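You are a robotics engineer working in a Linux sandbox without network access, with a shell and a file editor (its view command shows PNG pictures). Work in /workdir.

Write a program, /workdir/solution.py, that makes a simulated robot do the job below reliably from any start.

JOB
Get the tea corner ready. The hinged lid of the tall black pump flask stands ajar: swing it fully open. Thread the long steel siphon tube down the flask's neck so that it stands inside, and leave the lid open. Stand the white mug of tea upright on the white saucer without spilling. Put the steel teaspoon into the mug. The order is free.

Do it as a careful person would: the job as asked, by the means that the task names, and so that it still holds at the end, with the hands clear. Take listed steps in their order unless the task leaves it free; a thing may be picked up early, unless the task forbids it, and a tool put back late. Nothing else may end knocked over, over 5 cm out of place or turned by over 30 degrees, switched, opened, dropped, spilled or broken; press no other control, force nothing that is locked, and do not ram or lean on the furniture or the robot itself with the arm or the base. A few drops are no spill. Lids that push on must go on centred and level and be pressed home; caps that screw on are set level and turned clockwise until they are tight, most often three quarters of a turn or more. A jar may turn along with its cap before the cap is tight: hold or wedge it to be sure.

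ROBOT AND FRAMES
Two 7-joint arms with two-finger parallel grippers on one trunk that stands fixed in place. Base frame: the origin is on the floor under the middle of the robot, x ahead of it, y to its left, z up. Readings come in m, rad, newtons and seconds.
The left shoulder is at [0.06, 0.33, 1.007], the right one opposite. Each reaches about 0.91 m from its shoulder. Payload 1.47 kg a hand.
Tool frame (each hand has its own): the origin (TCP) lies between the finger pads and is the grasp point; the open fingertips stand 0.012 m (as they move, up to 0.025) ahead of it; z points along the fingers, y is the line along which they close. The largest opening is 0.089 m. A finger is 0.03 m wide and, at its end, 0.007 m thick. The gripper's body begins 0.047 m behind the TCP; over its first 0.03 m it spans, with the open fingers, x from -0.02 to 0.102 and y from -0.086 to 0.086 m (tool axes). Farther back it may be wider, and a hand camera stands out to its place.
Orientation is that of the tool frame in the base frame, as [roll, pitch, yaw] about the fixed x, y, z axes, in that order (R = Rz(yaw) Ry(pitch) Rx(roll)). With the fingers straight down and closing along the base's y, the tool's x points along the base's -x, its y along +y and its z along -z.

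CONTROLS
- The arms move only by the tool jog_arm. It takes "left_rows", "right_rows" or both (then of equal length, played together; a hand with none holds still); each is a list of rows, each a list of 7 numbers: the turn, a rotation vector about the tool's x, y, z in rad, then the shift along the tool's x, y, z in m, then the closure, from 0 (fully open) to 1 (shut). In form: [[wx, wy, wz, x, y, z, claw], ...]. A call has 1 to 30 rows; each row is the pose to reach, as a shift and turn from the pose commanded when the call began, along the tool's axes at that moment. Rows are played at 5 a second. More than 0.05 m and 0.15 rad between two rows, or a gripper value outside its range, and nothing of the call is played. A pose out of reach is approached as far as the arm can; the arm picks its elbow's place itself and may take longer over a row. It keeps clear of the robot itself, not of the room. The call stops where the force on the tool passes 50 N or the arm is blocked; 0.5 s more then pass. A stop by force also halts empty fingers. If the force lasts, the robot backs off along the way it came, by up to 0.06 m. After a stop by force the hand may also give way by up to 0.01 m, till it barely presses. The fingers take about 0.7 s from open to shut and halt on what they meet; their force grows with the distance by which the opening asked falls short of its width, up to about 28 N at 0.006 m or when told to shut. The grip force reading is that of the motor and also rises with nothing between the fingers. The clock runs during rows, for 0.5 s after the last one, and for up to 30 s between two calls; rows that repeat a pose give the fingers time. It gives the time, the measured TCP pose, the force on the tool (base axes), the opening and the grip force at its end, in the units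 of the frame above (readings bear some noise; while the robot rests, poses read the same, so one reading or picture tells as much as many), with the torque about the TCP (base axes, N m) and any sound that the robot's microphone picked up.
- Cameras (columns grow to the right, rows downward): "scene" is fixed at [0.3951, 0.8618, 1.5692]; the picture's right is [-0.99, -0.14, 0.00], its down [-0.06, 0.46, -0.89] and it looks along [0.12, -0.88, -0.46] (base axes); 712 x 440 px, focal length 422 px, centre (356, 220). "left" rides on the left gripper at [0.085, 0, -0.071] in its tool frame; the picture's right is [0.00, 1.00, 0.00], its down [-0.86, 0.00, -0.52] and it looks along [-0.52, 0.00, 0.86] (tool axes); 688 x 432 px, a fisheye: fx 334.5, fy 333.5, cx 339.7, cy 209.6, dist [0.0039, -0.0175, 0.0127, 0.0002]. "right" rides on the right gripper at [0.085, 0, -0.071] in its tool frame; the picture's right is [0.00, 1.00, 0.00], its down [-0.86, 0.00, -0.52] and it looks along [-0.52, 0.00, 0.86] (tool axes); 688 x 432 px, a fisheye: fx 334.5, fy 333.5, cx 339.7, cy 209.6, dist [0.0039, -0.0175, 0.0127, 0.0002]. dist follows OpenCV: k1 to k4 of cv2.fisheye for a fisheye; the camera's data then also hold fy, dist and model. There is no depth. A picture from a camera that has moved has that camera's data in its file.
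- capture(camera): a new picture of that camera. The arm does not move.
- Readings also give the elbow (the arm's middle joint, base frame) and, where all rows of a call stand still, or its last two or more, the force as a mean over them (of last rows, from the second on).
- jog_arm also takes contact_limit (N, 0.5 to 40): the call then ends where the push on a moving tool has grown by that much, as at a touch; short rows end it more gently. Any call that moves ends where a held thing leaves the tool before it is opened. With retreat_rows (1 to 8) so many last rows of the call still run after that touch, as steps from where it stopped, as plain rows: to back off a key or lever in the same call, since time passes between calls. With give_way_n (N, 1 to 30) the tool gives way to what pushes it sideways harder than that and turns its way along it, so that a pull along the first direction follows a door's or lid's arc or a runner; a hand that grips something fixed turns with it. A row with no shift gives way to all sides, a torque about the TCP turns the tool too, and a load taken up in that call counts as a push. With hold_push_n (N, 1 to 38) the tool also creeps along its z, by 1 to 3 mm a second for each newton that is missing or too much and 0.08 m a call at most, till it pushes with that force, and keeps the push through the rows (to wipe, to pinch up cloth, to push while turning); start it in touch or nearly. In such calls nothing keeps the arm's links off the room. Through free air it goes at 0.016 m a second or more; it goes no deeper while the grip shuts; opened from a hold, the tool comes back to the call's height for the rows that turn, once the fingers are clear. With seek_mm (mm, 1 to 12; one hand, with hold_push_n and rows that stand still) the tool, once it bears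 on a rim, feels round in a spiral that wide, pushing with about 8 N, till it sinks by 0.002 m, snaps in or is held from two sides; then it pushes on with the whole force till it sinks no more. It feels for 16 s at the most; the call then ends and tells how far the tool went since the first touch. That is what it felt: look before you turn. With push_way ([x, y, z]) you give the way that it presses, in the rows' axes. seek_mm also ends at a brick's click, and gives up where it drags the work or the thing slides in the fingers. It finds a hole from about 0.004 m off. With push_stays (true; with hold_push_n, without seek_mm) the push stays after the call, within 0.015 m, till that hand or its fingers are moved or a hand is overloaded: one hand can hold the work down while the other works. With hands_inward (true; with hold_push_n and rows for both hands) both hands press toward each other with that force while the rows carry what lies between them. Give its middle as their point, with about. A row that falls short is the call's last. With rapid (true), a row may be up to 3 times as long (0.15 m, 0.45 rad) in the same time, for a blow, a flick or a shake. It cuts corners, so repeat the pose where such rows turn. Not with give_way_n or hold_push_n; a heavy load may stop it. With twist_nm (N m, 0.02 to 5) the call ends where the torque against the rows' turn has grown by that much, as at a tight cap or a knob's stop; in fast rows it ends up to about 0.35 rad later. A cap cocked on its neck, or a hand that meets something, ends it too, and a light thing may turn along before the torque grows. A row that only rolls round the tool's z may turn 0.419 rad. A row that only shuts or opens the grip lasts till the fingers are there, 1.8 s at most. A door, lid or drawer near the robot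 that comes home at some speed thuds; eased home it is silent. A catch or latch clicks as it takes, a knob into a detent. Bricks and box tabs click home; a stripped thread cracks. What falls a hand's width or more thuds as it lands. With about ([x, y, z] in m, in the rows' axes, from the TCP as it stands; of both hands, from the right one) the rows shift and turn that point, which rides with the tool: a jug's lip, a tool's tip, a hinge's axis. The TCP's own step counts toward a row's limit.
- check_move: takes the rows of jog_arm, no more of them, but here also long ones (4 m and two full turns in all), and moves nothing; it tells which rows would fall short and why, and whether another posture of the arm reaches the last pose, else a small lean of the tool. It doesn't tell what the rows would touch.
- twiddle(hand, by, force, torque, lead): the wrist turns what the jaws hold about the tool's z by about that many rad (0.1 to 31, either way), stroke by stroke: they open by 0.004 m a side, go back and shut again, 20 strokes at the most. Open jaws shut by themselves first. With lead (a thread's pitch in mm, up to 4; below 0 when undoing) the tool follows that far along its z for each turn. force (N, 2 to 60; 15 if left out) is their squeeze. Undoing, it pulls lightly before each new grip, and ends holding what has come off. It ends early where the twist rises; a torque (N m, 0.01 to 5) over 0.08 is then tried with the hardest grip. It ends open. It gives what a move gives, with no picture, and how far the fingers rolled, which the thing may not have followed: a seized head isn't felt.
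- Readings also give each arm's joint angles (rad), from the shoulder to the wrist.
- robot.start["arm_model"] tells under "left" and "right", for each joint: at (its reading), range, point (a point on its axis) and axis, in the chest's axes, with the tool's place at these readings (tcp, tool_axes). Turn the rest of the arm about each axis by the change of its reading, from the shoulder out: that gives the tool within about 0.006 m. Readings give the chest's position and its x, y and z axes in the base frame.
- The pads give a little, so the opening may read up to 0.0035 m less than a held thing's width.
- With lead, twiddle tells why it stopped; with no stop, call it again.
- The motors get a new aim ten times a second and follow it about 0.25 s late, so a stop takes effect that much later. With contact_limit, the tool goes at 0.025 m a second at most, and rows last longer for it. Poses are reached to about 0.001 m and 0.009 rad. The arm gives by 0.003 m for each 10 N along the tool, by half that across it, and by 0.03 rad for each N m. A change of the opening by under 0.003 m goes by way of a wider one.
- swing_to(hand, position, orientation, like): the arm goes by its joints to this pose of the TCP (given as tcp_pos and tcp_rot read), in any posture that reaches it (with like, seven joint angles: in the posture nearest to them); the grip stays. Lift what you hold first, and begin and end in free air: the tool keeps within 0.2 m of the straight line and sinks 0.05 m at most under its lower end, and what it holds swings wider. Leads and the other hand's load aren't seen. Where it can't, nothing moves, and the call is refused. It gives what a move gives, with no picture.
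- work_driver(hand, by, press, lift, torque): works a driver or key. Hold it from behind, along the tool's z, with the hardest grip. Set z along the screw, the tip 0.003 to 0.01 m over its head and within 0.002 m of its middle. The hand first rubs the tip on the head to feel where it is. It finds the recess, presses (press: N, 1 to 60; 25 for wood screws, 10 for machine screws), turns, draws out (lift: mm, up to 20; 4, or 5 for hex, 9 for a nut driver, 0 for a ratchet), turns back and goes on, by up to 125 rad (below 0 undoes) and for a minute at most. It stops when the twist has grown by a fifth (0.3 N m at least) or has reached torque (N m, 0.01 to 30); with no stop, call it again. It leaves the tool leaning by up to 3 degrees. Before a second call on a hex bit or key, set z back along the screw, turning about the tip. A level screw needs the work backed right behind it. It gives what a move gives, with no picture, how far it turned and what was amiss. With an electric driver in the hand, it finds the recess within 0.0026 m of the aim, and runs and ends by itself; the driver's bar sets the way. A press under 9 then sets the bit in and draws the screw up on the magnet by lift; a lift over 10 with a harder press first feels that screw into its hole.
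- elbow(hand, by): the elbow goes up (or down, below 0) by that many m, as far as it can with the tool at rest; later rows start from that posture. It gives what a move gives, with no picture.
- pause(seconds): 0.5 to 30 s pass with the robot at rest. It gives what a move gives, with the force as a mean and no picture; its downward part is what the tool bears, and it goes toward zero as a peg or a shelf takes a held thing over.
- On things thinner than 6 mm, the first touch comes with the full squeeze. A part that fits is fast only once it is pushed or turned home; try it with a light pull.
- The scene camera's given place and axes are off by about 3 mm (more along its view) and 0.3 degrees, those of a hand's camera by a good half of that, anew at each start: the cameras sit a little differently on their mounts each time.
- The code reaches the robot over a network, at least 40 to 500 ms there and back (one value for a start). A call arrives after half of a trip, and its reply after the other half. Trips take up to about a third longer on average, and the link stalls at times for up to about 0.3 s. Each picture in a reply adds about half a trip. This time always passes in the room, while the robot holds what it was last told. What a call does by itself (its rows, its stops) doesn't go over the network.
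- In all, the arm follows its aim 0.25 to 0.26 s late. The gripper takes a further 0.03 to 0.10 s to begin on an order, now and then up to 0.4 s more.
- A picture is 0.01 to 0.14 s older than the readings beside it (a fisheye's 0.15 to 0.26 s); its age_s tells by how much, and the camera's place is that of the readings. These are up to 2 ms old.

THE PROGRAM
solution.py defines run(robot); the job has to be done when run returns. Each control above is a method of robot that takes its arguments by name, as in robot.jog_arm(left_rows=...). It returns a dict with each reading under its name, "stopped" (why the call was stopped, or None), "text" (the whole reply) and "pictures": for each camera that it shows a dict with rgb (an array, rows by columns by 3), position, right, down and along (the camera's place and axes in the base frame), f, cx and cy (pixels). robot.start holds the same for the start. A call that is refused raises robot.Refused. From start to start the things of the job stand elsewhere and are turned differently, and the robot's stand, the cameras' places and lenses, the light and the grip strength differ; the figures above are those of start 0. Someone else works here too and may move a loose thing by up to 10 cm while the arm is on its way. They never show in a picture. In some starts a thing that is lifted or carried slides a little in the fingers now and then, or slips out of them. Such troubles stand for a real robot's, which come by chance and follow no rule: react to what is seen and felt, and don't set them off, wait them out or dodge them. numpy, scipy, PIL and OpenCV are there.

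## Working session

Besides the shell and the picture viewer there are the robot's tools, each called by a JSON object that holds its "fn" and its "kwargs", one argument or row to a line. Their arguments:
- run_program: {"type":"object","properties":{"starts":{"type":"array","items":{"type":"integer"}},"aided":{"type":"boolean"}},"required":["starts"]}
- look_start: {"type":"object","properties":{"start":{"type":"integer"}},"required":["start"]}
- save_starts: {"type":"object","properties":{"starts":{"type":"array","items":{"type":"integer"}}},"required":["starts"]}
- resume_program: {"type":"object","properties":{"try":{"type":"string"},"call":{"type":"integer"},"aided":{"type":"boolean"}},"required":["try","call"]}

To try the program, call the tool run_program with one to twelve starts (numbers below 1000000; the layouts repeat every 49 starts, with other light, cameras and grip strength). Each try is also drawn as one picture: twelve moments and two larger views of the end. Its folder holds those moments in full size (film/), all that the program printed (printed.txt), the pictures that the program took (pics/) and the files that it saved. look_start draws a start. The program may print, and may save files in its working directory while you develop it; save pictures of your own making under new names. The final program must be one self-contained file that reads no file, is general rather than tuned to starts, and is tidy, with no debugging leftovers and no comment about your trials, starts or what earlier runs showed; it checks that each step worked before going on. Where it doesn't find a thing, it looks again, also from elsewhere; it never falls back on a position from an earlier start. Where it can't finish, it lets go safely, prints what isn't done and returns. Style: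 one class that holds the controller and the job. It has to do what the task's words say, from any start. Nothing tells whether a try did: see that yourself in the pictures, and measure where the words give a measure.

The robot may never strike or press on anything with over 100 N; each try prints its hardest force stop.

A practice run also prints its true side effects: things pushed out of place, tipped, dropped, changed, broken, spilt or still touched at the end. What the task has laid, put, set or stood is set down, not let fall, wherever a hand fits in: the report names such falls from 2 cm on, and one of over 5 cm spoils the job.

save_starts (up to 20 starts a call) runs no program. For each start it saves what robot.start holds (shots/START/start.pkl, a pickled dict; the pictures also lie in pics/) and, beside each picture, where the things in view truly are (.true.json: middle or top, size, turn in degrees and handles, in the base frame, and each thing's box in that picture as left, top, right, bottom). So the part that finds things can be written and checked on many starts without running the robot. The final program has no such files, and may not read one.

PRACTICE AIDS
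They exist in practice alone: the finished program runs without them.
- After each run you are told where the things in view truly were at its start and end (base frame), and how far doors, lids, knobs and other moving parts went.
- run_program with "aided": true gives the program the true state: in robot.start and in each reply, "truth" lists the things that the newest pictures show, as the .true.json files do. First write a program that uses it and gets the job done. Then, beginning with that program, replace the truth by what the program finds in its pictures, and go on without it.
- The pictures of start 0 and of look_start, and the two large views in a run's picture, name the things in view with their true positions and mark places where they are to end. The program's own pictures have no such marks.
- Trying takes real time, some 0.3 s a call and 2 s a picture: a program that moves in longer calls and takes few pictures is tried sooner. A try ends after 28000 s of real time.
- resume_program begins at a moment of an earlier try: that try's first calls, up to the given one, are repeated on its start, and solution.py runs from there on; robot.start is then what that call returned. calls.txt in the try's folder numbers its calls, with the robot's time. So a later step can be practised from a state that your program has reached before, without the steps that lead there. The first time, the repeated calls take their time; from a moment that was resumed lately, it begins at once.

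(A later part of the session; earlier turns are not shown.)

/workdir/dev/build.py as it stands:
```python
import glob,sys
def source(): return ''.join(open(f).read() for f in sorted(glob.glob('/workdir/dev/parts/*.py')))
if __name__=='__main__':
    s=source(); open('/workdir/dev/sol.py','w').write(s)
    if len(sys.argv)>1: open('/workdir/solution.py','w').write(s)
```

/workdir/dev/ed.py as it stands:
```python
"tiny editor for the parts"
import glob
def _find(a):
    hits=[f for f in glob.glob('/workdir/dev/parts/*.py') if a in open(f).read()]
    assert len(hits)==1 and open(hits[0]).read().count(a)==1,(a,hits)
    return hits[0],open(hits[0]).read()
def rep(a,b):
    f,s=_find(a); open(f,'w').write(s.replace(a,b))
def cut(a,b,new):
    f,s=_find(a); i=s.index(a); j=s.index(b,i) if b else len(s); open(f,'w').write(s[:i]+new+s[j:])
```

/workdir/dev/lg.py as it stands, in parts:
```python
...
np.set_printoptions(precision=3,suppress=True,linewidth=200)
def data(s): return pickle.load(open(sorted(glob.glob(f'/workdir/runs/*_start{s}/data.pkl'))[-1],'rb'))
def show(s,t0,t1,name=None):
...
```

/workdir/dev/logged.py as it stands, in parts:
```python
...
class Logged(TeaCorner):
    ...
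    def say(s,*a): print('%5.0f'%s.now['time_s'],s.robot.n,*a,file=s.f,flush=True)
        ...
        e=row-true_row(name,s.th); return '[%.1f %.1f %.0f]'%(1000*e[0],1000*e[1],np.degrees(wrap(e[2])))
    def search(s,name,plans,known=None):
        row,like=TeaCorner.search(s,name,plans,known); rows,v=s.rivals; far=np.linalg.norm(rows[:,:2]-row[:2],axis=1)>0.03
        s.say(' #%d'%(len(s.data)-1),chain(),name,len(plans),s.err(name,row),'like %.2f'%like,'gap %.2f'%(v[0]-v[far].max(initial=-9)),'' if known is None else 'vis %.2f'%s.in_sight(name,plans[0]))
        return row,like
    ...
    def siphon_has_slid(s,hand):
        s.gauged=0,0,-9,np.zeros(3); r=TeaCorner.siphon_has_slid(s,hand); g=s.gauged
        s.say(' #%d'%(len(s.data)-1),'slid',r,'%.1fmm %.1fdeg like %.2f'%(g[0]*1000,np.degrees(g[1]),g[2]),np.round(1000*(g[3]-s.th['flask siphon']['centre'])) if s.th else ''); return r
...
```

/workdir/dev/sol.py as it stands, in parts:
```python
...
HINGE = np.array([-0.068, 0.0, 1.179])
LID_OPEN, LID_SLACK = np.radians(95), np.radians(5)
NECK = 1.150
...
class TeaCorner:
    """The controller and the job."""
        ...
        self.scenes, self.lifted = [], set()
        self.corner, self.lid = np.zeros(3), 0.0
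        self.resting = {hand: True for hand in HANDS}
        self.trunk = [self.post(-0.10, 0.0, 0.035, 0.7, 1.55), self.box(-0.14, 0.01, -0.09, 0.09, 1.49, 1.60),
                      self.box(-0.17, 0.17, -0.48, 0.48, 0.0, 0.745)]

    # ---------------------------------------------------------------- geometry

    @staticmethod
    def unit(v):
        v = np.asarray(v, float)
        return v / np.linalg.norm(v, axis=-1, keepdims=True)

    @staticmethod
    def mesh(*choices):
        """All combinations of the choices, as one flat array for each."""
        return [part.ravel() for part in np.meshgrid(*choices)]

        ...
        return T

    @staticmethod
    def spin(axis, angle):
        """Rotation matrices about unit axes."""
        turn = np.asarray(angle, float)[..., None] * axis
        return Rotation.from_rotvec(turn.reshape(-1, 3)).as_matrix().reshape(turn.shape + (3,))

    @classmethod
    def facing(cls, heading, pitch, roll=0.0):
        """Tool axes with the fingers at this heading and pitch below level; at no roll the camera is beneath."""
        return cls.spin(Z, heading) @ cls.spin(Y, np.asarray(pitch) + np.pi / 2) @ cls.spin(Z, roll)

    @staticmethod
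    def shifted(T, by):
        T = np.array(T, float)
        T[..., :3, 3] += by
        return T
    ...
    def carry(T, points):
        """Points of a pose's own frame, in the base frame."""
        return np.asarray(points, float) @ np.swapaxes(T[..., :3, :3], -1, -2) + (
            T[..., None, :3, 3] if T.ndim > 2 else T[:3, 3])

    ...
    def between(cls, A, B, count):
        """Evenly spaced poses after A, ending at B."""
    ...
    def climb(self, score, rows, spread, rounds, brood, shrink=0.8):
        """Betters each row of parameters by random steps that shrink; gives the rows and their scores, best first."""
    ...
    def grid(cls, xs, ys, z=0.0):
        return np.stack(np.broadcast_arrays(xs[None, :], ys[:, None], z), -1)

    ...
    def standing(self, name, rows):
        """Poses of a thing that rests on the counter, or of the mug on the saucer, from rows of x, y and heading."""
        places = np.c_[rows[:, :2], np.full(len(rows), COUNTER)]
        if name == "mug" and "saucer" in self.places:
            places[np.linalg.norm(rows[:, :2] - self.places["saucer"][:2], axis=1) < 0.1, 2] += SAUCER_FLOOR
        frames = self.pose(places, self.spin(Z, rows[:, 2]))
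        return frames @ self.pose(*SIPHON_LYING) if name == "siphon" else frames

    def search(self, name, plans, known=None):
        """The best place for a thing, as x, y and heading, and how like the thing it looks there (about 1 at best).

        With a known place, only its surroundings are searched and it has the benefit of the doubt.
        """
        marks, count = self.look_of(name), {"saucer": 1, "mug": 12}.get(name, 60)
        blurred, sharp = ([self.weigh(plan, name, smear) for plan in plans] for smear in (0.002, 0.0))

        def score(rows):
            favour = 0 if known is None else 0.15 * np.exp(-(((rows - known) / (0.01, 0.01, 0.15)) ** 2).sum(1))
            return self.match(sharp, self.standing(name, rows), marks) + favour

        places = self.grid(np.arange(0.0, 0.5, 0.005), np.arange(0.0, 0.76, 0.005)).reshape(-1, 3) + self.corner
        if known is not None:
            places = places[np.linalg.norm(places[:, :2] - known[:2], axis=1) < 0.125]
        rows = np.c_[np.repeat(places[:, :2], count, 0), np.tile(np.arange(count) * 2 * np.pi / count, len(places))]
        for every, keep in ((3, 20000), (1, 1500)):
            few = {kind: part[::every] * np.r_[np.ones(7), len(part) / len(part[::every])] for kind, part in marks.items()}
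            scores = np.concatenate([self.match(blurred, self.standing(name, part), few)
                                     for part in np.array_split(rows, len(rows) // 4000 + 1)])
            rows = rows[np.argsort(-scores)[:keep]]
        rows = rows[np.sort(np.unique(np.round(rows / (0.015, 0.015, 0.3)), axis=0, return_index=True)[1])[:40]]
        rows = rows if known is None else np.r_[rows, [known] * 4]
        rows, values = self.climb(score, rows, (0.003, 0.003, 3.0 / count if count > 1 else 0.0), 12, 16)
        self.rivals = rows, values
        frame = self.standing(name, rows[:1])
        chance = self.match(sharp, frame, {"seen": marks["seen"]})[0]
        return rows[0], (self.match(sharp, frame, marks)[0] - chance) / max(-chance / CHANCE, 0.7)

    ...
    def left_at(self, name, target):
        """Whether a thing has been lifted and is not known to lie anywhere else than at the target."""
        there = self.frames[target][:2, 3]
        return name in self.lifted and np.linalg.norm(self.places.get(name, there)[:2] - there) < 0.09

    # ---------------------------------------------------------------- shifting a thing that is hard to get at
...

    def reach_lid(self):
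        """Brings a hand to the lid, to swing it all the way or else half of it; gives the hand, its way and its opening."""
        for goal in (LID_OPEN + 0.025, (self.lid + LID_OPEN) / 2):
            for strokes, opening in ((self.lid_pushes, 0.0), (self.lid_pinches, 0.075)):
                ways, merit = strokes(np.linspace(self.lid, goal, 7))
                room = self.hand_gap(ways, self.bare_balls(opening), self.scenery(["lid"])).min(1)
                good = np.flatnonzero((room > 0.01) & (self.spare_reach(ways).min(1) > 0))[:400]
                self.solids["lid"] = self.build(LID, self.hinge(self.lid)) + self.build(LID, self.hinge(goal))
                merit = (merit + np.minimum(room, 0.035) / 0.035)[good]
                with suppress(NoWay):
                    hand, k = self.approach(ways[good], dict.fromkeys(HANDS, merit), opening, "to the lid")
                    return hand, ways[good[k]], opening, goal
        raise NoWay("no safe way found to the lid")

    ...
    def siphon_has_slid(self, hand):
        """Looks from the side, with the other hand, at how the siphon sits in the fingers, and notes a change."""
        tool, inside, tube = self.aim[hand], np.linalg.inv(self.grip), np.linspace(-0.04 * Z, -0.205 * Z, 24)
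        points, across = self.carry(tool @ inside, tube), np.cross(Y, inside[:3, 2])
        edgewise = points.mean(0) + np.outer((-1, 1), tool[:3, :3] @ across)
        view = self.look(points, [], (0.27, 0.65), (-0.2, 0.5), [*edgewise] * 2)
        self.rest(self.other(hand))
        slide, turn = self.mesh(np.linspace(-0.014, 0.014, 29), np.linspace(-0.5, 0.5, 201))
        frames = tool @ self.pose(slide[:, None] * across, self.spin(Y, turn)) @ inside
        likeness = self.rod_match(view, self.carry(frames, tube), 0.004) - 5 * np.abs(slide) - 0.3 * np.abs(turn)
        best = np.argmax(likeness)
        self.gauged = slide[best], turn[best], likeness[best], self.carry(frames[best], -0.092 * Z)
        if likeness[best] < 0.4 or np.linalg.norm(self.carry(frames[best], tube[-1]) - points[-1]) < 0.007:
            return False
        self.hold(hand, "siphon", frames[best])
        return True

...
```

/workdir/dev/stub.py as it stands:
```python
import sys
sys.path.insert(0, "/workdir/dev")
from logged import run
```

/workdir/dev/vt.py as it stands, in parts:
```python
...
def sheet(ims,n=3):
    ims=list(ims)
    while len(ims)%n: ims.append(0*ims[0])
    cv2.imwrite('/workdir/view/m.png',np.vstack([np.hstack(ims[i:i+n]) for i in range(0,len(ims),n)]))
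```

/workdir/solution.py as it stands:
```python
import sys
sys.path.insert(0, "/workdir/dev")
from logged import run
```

```bash
cd /workdir && cat > /tmp/e1.py <<'E'
from ed import *
rep("        self.rivals = rows, values\n        frame = self.standing(name, rows[:1])","        frame = self.standing(name, rows[:1])")
rep("        rows, values = self.climb(score, rows, (0.003, 0.003, 3.0 / count if count > 1 else 0.0), 12, 16)","        rows = self.climb(score, rows, (0.003, 0.003, 3.0 / count if count > 1 else 0.0), 12, 16)[0]")
rep("        self.gauged = slide[best], turn[best], likeness[best], self.carry(frames[best], -0.092 * Z)\n","")
rep("LID_OPEN, LID_SLACK = np.radians(95), np.radians(5)","LID_OPEN, LID_SLACK = np.radians(95), np.radians(4)")
E
dev/py /tmp/e1.py
python3 - <<'E'
p='/workdir/dev/logged.py'; s=open(p).read()
s=s.replace("    def search(s,name,plans,known=None):","    def climb(s,*a,**k):\n        s.rivals=TeaCorner.climb(s,*a,**k); return s.rivals\n    def search(s,name,plans,known=None):")
a=s.index("        s.gauged=0,0"); b=s.index("    def reach_lid")
s=s[:a]+"        r=TeaCorner.siphon_has_slid(s,hand); s.say(' #%d'%(len(s.data)-1),'slid',r); return r\n"+s[b:]
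open(p,'w').write(s)
E
python3 dev/build.py
python3 - <<'E'
import ast,re
s=open('/workdir/dev/sol.py').read(); t=ast.parse(s)
# constants
for n in t.body:
    if isinstance(n,ast.Assign):
        for x in ast.walk(n.targets[0]):
            if isinstance(x,ast.Name) and len(re.findall(r'\b'+x.id+r'\b',s))<2: print('unused const',x.id)
for c in t.body:
    if isinstance(c,ast.ClassDef):
        for f in c.body:
            if isinstance(f,ast.FunctionDef):
                k=len(re.findall(r'\.'+f.name+r'\b',s))
                if k<1 and f.name!='__init__': print('unused method',f.name)
                st={x.id for x in ast.walk(f) if isinstance(x,ast.Name) and isinstance(x.ctx,ast.Store)}|{a.arg for a in f.args.args}
                ld={x.id for x in ast.walk(f) if isinstance(x,ast.Name) and isinstance(x.ctx,ast.Load)}
                if st-ld-{'_'}: print(f.name,'unused',st-ld-{'_'})
attrs=set(re.findall(r'self\.(\w+)',s))
for a in attrs:
    if len(re.findall(r'self\.'+a+r'\b',s))<2 and 'def '+a not in s: print('attr once',a)
print(max(len(l) for l in s.splitlines()), sum(len(l)>130 for l in s.splitlines()), len(s.splitlines()))
E
python3 -m pyflakes dev/sol.py 2>&1 | head; grep -n "#" dev/sol.py | grep -v -- "------" | head -30
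```

```text
between unused {'cls'}
grid unused {'cls'}
133 2 1572
python3.13: No module named pyflakes
13:# The kitchen's fittings, measured from the corner where the counter's front edge meets the side wall.
14:# A solid is a box (x0, x1, y0, y1, z0, z1) or a post (x, y, radius, z0, z1).
25:# The parts of the counter that are looked over, one after another.
27:# Where the granite ends: (from, to, way onto the granite, way off it).
35:# Balls that enclose the right arm, stretched upright: (link, x, y, z from the shoulder, radius).
44:# Balls that enclose the hand's camera, its body and the wrist's end, in the tool frame.
56:# How like a thing a spot looks: by chance, enough for a closer look, and beyond doubt.
58:# What may stand between a camera and each thing, or be taken for it.
62:# The flask, in a frame on the floor under its axis with x toward the spout; the lid, in a frame on its hinge.
67:# Their outlines: (radius, z) of body, steel band, collar, lid and plunger; half the corners of handle, spout and beak.
80:# The siphon, in a frame on its flange with z from the tip to the head: (z, radius) of balls that enclose it.
85:# How far short of its seat the siphon may be let go where the hand does not fit in, and what that costs.
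95:# The stretches along which the long things can be pinched, from the heavy end on.
```

```bash
cd /workdir && cat > /tmp/e2.py <<'E'
from ed import *
rep("    @classmethod\n    def between(cls, A, B, count):","    @staticmethod\n    def between(A, B, count):")
rep("    @classmethod\n    def grid(cls, xs, ys, z=0.0):","    @staticmethod\n    def grid(xs, ys, z=0.0):")
rep('''        there = self.frames[target][:2, 3]
        return name in self.lifted and np.linalg.norm(self.places.get(name, there)[:2] - there) < 0.09
''','''        if name not in self.lifted:
            return False
        there = self.frames[target][:2, 3]
        return np.linalg.norm(self.places.get(name, there)[:2] - there) < 0.09
''')
E
dev/py /tmp/e2.py; python3 dev/build.py x; cp solution.py dev/old/sol_029.py; awk 'length>130{print FILENAME": "FNR": "$0}' solution.py; grep -n "open(\|import\|print(" solution.py; python3 -c "import ast;ast.parse(open('solution.py').read())"
```

```text
solution.py: 450:             tries += [(goal, np.r_[np.zeros(7), early * X, early / 2 * X, 0, 0, 0]) for goal in order[:32] for early in (0.4, 0.8)]
solution.py: 906:         """The flask's x, y, heading and lid angle that fit the views, last of all the finest, and a score: over 1 if it is there."""
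2:from contextlib import suppress
3:from types import SimpleNamespace
5:import cv2
6:import numpy as np
7:from scipy.spatial.transform import Rotation
1196:    def lid_is_open(self):
1547:                print(f"Trouble: {trouble}.")
1570:        print("Not done: " + "; ".join(undone) + "." if undone else "The tea corner is ready.")
```

{"fn": "run_program", "kwargs": {
  "starts": [1010,1011,1012,1013,1014,1015,1016]
}}

```text
start 1010: the program ran to its end; ended at 385 s after 140 calls; force stops 0; side effects: none; picture: runs/029_start1010/film.png
truly, at the start (base frame, m): far flask lid middle [0.72, -0.232, 1.243], turned to 34.3 degrees (shut 0.0, open 95.0); flask siphon middle [0.518, -0.147, 0.915], turned 148.0 degrees; mug middle [0.719, 0.166, 0.945], turned -109.0 degrees; saucer middle [0.541, 0.154, 0.911], turned -169.0 degrees; teaspoon middle [0.415, 0.107, 0.907], turned -90.0 degrees; far flask pump middle [0.699, -0.214, 1.251], slid to -0.0 (shut 0.0, open 0.022)
truly, at the end (base frame, m): far flask lid middle [0.654, -0.174, 1.263], turned to 95.0 degrees (shut 0.0, open 95.0); flask siphon middle [0.729, -0.241, 1.074], turned -75.0 degrees; mug middle [0.538, 0.139, 0.952], turned -109.0 degrees; saucer middle [0.541, 0.154, 0.911], turned -169.0 degrees; teaspoon middle [0.533, 0.143, 0.973], turned 45.0 degrees
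truly, parts that move: far flask lid turns from 0 (shut) to 95 (open) degrees: 34.3 at the start, 34.3 to 95 on the way, 95 at the end; far flask pump slides from 0 (shut) to 22 (open) mm: -0 at the start, -0 to -0 on the way, -0 at the end; soap bottle flip cap turns from 0 (shut) to 160 (open) degrees: 152 at the start, 152 to 152 on the way, 152 at the end; far window handle turns from 0 (shut) to 90 (open) degrees: 0 at the start, 0 to 0 on the way, 0 at the end; tap spout turns from 0 (shut) to 115 (open) degrees: 0 at the start, 0 to 0 on the way, 0 at the end; tap lever turns from 0 (shut) to 45 (open) degrees: -0 at the start, -0 to -0 on the way, -0 at the end; second sink cupboard door turns from 0 (shut) to 92 (open) degrees: 0 at the start, 0 to 0 on the way, 0 at the end
The tea corner is ready.

start 1011: the program ran to its end; ended at 390 s after 179 calls; force stops 0; side effects: none; picture: runs/029_start1011/film.png
truly, at the start (base frame, m): far flask lid middle [0.721, -0.193, 1.243], turned to 34.3 degrees (shut 0.0, open 95.0); flask siphon middle [0.518, -0.097, 0.915], turned 148.0 degrees; mug middle [0.702, 0.226, 0.945], turned 92.0 degrees; saucer middle [0.514, 0.22, 0.911], turned 83.0 degrees; teaspoon middle [0.45, 0.001, 0.907], turned -106.0 degrees; far flask pump middle [0.709, -0.169, 1.251], slid to -0.0 (shut 0.0, open 0.022)
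truly, at the end (base frame, m): far flask lid middle [0.683, -0.115, 1.263], turned to 95.0 degrees (shut 0.0, open 95.0); flask siphon middle [0.72, -0.197, 1.074], turned -133.0 degrees; mug middle [0.512, 0.239, 0.952], turned 93.0 degrees; saucer middle [0.514, 0.22, 0.911], turned 83.0 degrees; teaspoon middle [0.5, 0.199, 0.978], turned 62.0 degrees
truly, parts that move: far flask lid turns from 0 (shut) to 95 (open) degrees: 34.3 at the start, 34.3 to 95 on the way, 95 at the end; far flask pump slides from 0 (shut) to 22 (open) mm: -0 at the start, -0 to -0 on the way, -0 at the end; soap bottle flip cap turns from 0 (shut) to 160 (open) degrees: 152 at the start, 152 to 152 on the way, 152 at the end; tap lever turns from 0 (shut) to 45 (open) degrees: -0 at the start, -0 to -0 on the way, -0 at the end; tap spout turns from 0 (shut) to 115 (open) degrees: 0 at the start, 0 to 0 on the way, 0 at the end; far window handle turns from 0 (shut) to 90 (open) degrees: 0 at the start, 0 to 0 on the way, 0 at the end
Trouble: the spoon slipped out of the fingers.
Trouble: the spoon slipped out of the fingers.
The tea corner is ready.

start 1012: the program ran to its end; ended at 382 s after 155 calls; force stops 0; side effects: none; picture: runs/029_start1012/film.png
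truly, at the start (base frame, m): far flask lid middle [0.708, -0.241, 1.243], turned to 34.3 degrees (shut 0.0, open 95.0); flask siphon middle [0.418, -0.097, 0.915], turned 148.0 degrees; mug middle [0.6, 0.209, 0.945], turned 90.0 degrees; saucer middle [0.432, 0.206, 0.911], turned 95.0 degrees; teaspoon middle [0.388, 0.051, 0.907], turned 177.0 degrees; pump flask middle [0.71, -0.262, 1.046], turned 4.0 degrees; far flask pump middle [0.706, -0.214, 1.251], slid to -0.0 (shut 0.0, open 0.022); bottle cap middle [0.676, 0.064, 1.187], turned -140.0 degrees
truly, at the end (base frame, m): far flask lid middle [0.703, -0.154, 1.263], turned to 95.0 degrees (shut 0.0, open 95.0); flask siphon middle [0.714, -0.246, 1.074], turned -141.0 degrees; mug middle [0.432, 0.223, 0.952], turned 91.0 degrees; saucer middle [0.431, 0.206, 0.911], turned 95.0 degrees; teaspoon middle [0.454, 0.211, 0.976], turned -161.0 degrees
truly, parts that move: far flask lid turns from 0 (shut) to 95 (open) degrees: 34.3 at the start, 34.3 to 95 on the way, 95 at the end; far flask pump slides from 0 (shut) to 22 (open) mm: -0 at the start, -0 to -0 on the way, -0 at the end; soap bottle flip cap turns from 0 (shut) to 160 (open) degrees: 152 at the start, 152 to 152 on the way, 152 at the end; tap spout turns from 0 (shut) to 115 (open) degrees: 0 at the start, 0 to 0 on the way, 0 at the end; tap lever turns from 0 (shut) to 45 (open) degrees: -0 at the start, -0 to -0 on the way, -0 at the end; far window handle turns from 0 (shut) to 90 (open) degrees: 0 at the start, 0 to 0 on the way, 0 at the end
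Trouble: the siphon slipped out of the fingers.
The tea corner is ready.

start 1013: the program ran to its end; ended at 345 s after 143 calls; force stops 0; side effects: none; picture: runs/029_start1013/film.png
truly, at the start (base frame, m): far flask lid middle [0.689, -0.099, 1.243], turned to 34.3 degrees (shut 0.0, open 95.0); flask siphon middle [0.468, -0.097, 0.915], turned 148.0 degrees; mug middle [0.65, 0.209, 0.945], turned 90.0 degrees; saucer middle [0.454, 0.2, 0.911], turned 170.0 degrees; teaspoon middle [0.416, -0.089, 0.907], turned 93.0 degrees; pump flask middle [0.668, -0.101, 1.046], turned -85.0 degrees
truly, at the end (base frame, m): far flask lid middle [0.775, -0.092, 1.263], turned to 95.0 degrees (shut 0.0, open 95.0); flask siphon middle [0.686, -0.102, 1.074], turned 161.0 degrees; mug middle [0.452, 0.22, 0.952], turned 90.0 degrees; saucer middle [0.454, 0.2, 0.911], turned 170.0 degrees; teaspoon middle [0.434, 0.184, 0.978], turned 44.0 degrees
truly, parts that move: far flask lid turns from 0 (shut) to 95 (open) degrees: 34.3 at the start, 34.3 to 95 on the way, 95 at the end; soap bottle flip cap turns from 0 (shut) to 160 (open) degrees: 152 at the start, 152 to 152 on the way, 152 at the end; far flask pump slides from 0 (shut) to 22 (open) mm: -0 at the start, -0 to -0 on the way, -0 at the end; far window handle turns from 0 (shut) to 90 (open) degrees: 0 at the start, 0 to 0 on the way, 0 at the end; far sliding window slides from 0 (shut) to 520 (open) mm: 0 at the start, 0 to 0 on the way, 0 at the end; tap spout turns from 0 (shut) to 115 (open) degrees: 0 at the start, 0 to 0 on the way, 0 at the end; tap lever turns from 0 (shut) to 45 (open) degrees: -0 at the start, -0 to -0 on the way, -0 at the end
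Trouble: the left hand did not get where it was sent (out of reach).
The tea corner is ready.

start 1014: the program ran to its end; ended at 288 s after 133 calls; force stops 0; side effects: none; picture: runs/029_start1014/film.png
truly, at the start (base frame, m): far flask lid middle [0.653, -0.26, 1.243], turned to 34.3 degrees (shut 0.0, open 95.0); flask siphon middle [0.368, -0.097, 0.915], turned 148.0 degrees; mug middle [0.52, 0.212, 0.945], turned -89.0 degrees; saucer middle [0.331, 0.21, 0.911], turned -143.0 degrees; teaspoon middle [0.452, 0.047, 0.907], turned -179.0 degrees; pump flask middle [0.669, -0.247, 1.046], turned 128.0 degrees; bottle cap middle [0.626, 0.064, 1.187], turned -140.0 degrees; soap bottle flip cap middle [0.705, 0.204, 1.106], turned to 152.0 degrees (shut 0.0, open 160.0); bottle cap middle [0.703, 0.138, 1.187], turned -132.0 degrees; tap spout middle [0.701, 0.546, 1.162], turned to 0.0 degrees (shut 0.0, open 115.0); water bottle middle [0.626, 0.064, 1.045], turned -140.0 degrees
truly, at the end (base frame, m): far flask lid middle [0.584, -0.313, 1.263], turned to 95.0 degrees (shut 0.0, open 95.0); flask siphon middle [0.66, -0.26, 1.074], turned 111.0 degrees; mug middle [0.332, 0.192, 0.952], turned -90.0 degrees; saucer middle [0.331, 0.21, 0.911], turned -143.0 degrees
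truly, parts that move: far flask lid turns from 0 (shut) to 95 (open) degrees: 34.3 at the start, 34.3 to 95 on the way, 95 at the end; soap bottle flip cap turns from 0 (shut) to 160 (open) degrees: 152 at the start, 152 to 152 on the way, 152 at the end; tap spout turns from 0 (shut) to 115 (open) degrees: 0 at the start, 0 to 0 on the way, 0 at the end; tap lever turns from 0 (shut) to 45 (open) degrees: -0 at the start, -0 to -0 on the way, -0 at the end; far window handle turns from 0 (shut) to 90 (open) degrees: 0 at the start, 0 to 0 on the way, 0 at the end; far flask pump slides from 0 (shut) to 22 (open) mm: -0 at the start, -0 to -0 on the way, -0 at the end
The tea corner is ready.

start 1015: the program ran to its end; ended at 312 s after 138 calls; force stops 0; side effects: none; picture: runs/029_start1015/film.png
truly, at the start (base frame, m): far flask lid middle [0.747, -0.327, 1.243], turned to 34.3 degrees (shut 0.0, open 95.0); flask siphon middle [0.468, -0.147, 0.915], turned 148.0 degrees; flask top [0.741, -0.332, 0.949], turned -53.0 degrees; mug middle [0.651, 0.167, 0.945], turned -159.0 degrees; saucer middle [0.424, 0.162, 0.911], turned -62.0 degrees; teaspoon middle [0.587, -0.007, 0.907], turned 77.0 degrees; pump flask middle [0.73, -0.34, 1.046], turned -53.0 degrees
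truly, at the end (base frame, m): far flask lid middle [0.817, -0.275, 1.263], turned to 95.0 degrees (shut 0.0, open 95.0); flask siphon middle [0.744, -0.338, 1.074], turned -163.0 degrees; mug middle [0.405, 0.155, 0.952], turned -159.0 degrees; saucer middle [0.424, 0.162, 0.911], turned -62.0 degrees; teaspoon middle [0.426, 0.14, 0.976], turned 96.0 degrees
truly, parts that move: far flask lid turns from 0 (shut) to 95 (open) degrees: 34.3 at the start, 34.3 to 95 on the way, 95 at the end; soap bottle flip cap turns from 0 (shut) to 160 (open) degrees: 152 at the start, 152 to 152 on the way, 152 at the end; tap spout turns from 0 (shut) to 115 (open) degrees: 0 at the start, 0 to 0 on the way, 0 at the end; far flask pump slides from 0 (shut) to 22 (open) mm: -0 at the start, -0 to -0 on the way, -0 at the end; far window handle turns from 0 (shut) to 90 (open) degrees: 0 at the start, 0 to 0 on the way, 0 at the end; tap lever turns from 0 (shut) to 45 (open) degrees: -0 at the start, -0 to -0 on the way, -0 at the end
The tea corner is ready.

start 1016: the program ran to its end; ended at 308 s after 140 calls; force stops 0; side effects: none; picture: runs/029_start1016/film.png
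truly, at the start (base frame, m): far flask lid middle [0.728, -0.267, 1.243], turned to 34.3 degrees (shut 0.0, open 95.0); flask siphon middle [0.418, -0.147, 0.915], turned 148.0 degrees; mug middle [0.607, 0.156, 0.945], turned 161.0 degrees; saucer middle [0.399, 0.16, 0.911], turned 93.0 degrees; teaspoon middle [0.528, -0.146, 0.907], turned -84.0 degrees; pump flask middle [0.743, -0.252, 1.046], turned 135.0 degrees
truly, at the end (base frame, m): far flask lid middle [0.667, -0.328, 1.263], turned to 95.0 degrees (shut 0.0, open 95.0); flask siphon middle [0.739, -0.265, 1.074], turned 123.0 degrees; flask top [0.734, -0.261, 0.949], turned 135.0 degrees; mug middle [0.381, 0.168, 0.952], turned 161.0 degrees; saucer middle [0.399, 0.16, 0.911], turned 93.0 degrees; teaspoon middle [0.423, 0.17, 0.978], turned -157.0 degrees
truly, parts that move: far flask lid turns from 0 (shut) to 95 (open) degrees: 34.3 at the start, 34.3 to 95 on the way, 95 at the end; soap bottle flip cap turns from 0 (shut) to 160 (open) degrees: 152 at the start, 152 to 152 on the way, 152 at the end; tap spout turns from 0 (shut) to 115 (open) degrees: 0 at the start, 0 to 0 on the way, 0 at the end; tap lever turns from 0 (shut) to 45 (open) degrees: -0 at the start, -0 to -0 on the way, -0 at the end; far window handle turns from 0 (shut) to 90 (open) degrees: 0 at the start, 0 to 0 on the way, 0 at the end; far flask pump slides from 0 (shut) to 22 (open) mm: -0 at the start, -0 to -0 on the way, -0 at the end
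The tea corner is ready.
```

View /workdir/runs/029_start1014/film.png

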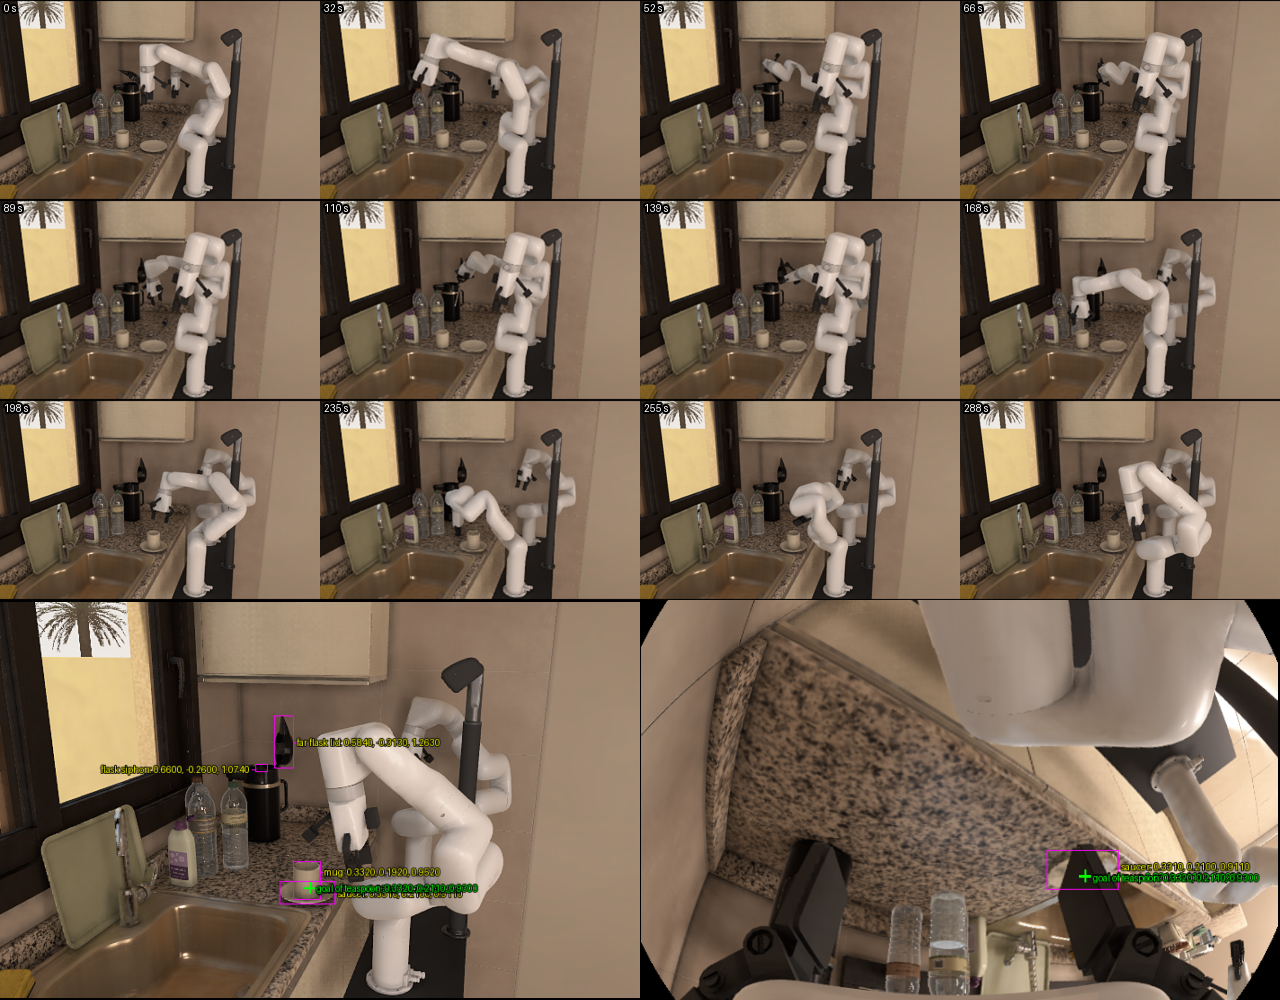

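```bash
cd /workdir; ls runs/029_start1014 runs/029_start1014/film; ls runs/029_start1014/pics | grep png | tail -12; tail -22 runs/029_start1014/calls.txt | cut -c1-160
```

```text
runs/029_start1014:
calls.txt
film
film.png
pics
printed.txt
solution.py

runs/029_start1014/film:
00_0s.png
01_32s.png
02_52s.png
03_66s.png
04_89s.png
05_110s.png
06_139s.png
07_168s.png
08_198s.png
09_235s.png
10_255s.png
11_288s.png
129_scene.png
131_scene.png
137_scene.png
140_left.png
142_left.png
143_scene.png
145_left.png
146_scene.png
148_left.png
150_left.png
151_scene.png
153_left.png
112 250.2 s jog_arm
113 251.4 s jog_arm
114 254.4 s jog_arm
115 254.5 s capture
116 258.0 s jog_arm
117 259.6 s jog_arm
118 259.7 s capture
119 262.5 s jog_arm
120 262.5 s capture
121 262.7 s capture
122 265.6 s jog_arm
123 265.6 s capture
124 266.2 s capture
125 269.1 s jog_arm
126 269.2 s capture
127 272.9 s jog_arm
128 273.0 s capture
129 274.7 s capture
130 279.4 s jog_arm
131 279.5 s capture
132 284.4 s jog_arm
133 288.1 s jog_arm
```

```bash
cd /workdir && cat > dev/endpics.py <<'E'
"contact sheet of the last hand-camera pictures of unaided tries: dev/py dev/endpics.py k run..."
import sys,glob,cv2,numpy as np
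k=[int(x) for x in sys.argv[1].split(',')]; rows=[]
for run in sys.argv[2:]:
    d=glob.glob('/workdir/runs/*'+run)[-1]
    ps=sorted(p for p in glob.glob(d+'/pics/*.png') if 'scene' not in p)
    ims=[cv2.putText(cv2.imread(ps[-i])[20:300,190:500].copy(),run+' '+ps[-i].split('/')[-1],(3,14),0,0.45,(0,255,255),1) for i in k]
    rows.append(np.hstack(ims))
cv2.imwrite('/workdir/view/m.png',np.vstack(rows))
E
dev/py dev/endpics.py 5,4,3,2 start1014
```

```text
(no output)
```

View /workdir/view/m.png

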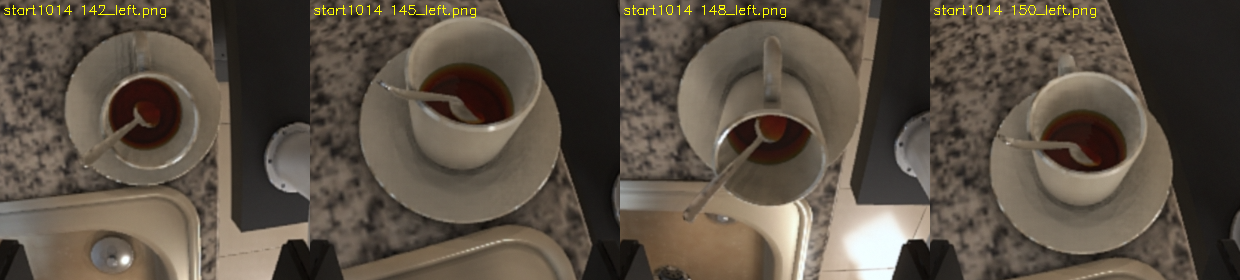

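```bash
cd /workdir && cat > /tmp/e3.py <<'E'
from ed import *
rep("""            tries += [(goal, np.r_[np.zeros(7), early * X, early / 2 * X, 0, 0, 0]) for goal in order[:32] for early in (0.4, 0.8)]
""","""            tries += [(goal, np.r_[np.zeros(7), early * X, early / 2 * X, 0, 0, 0])
                      for goal in order[:32] for early in (0.4, 0.8)]
""")
rep('''"""The flask's x, y, heading and lid angle that fit the views, last of all the finest, and a score: over 1 if it is there."""''',
'''"""The flask's x, y, heading and lid angle, refined on the finest views, and a score: over 1 if it is there."""''')
E
dev/py /tmp/e3.py; python3 dev/build.py; cp dev/stub.py solution.py
```

```text
(no output)
```

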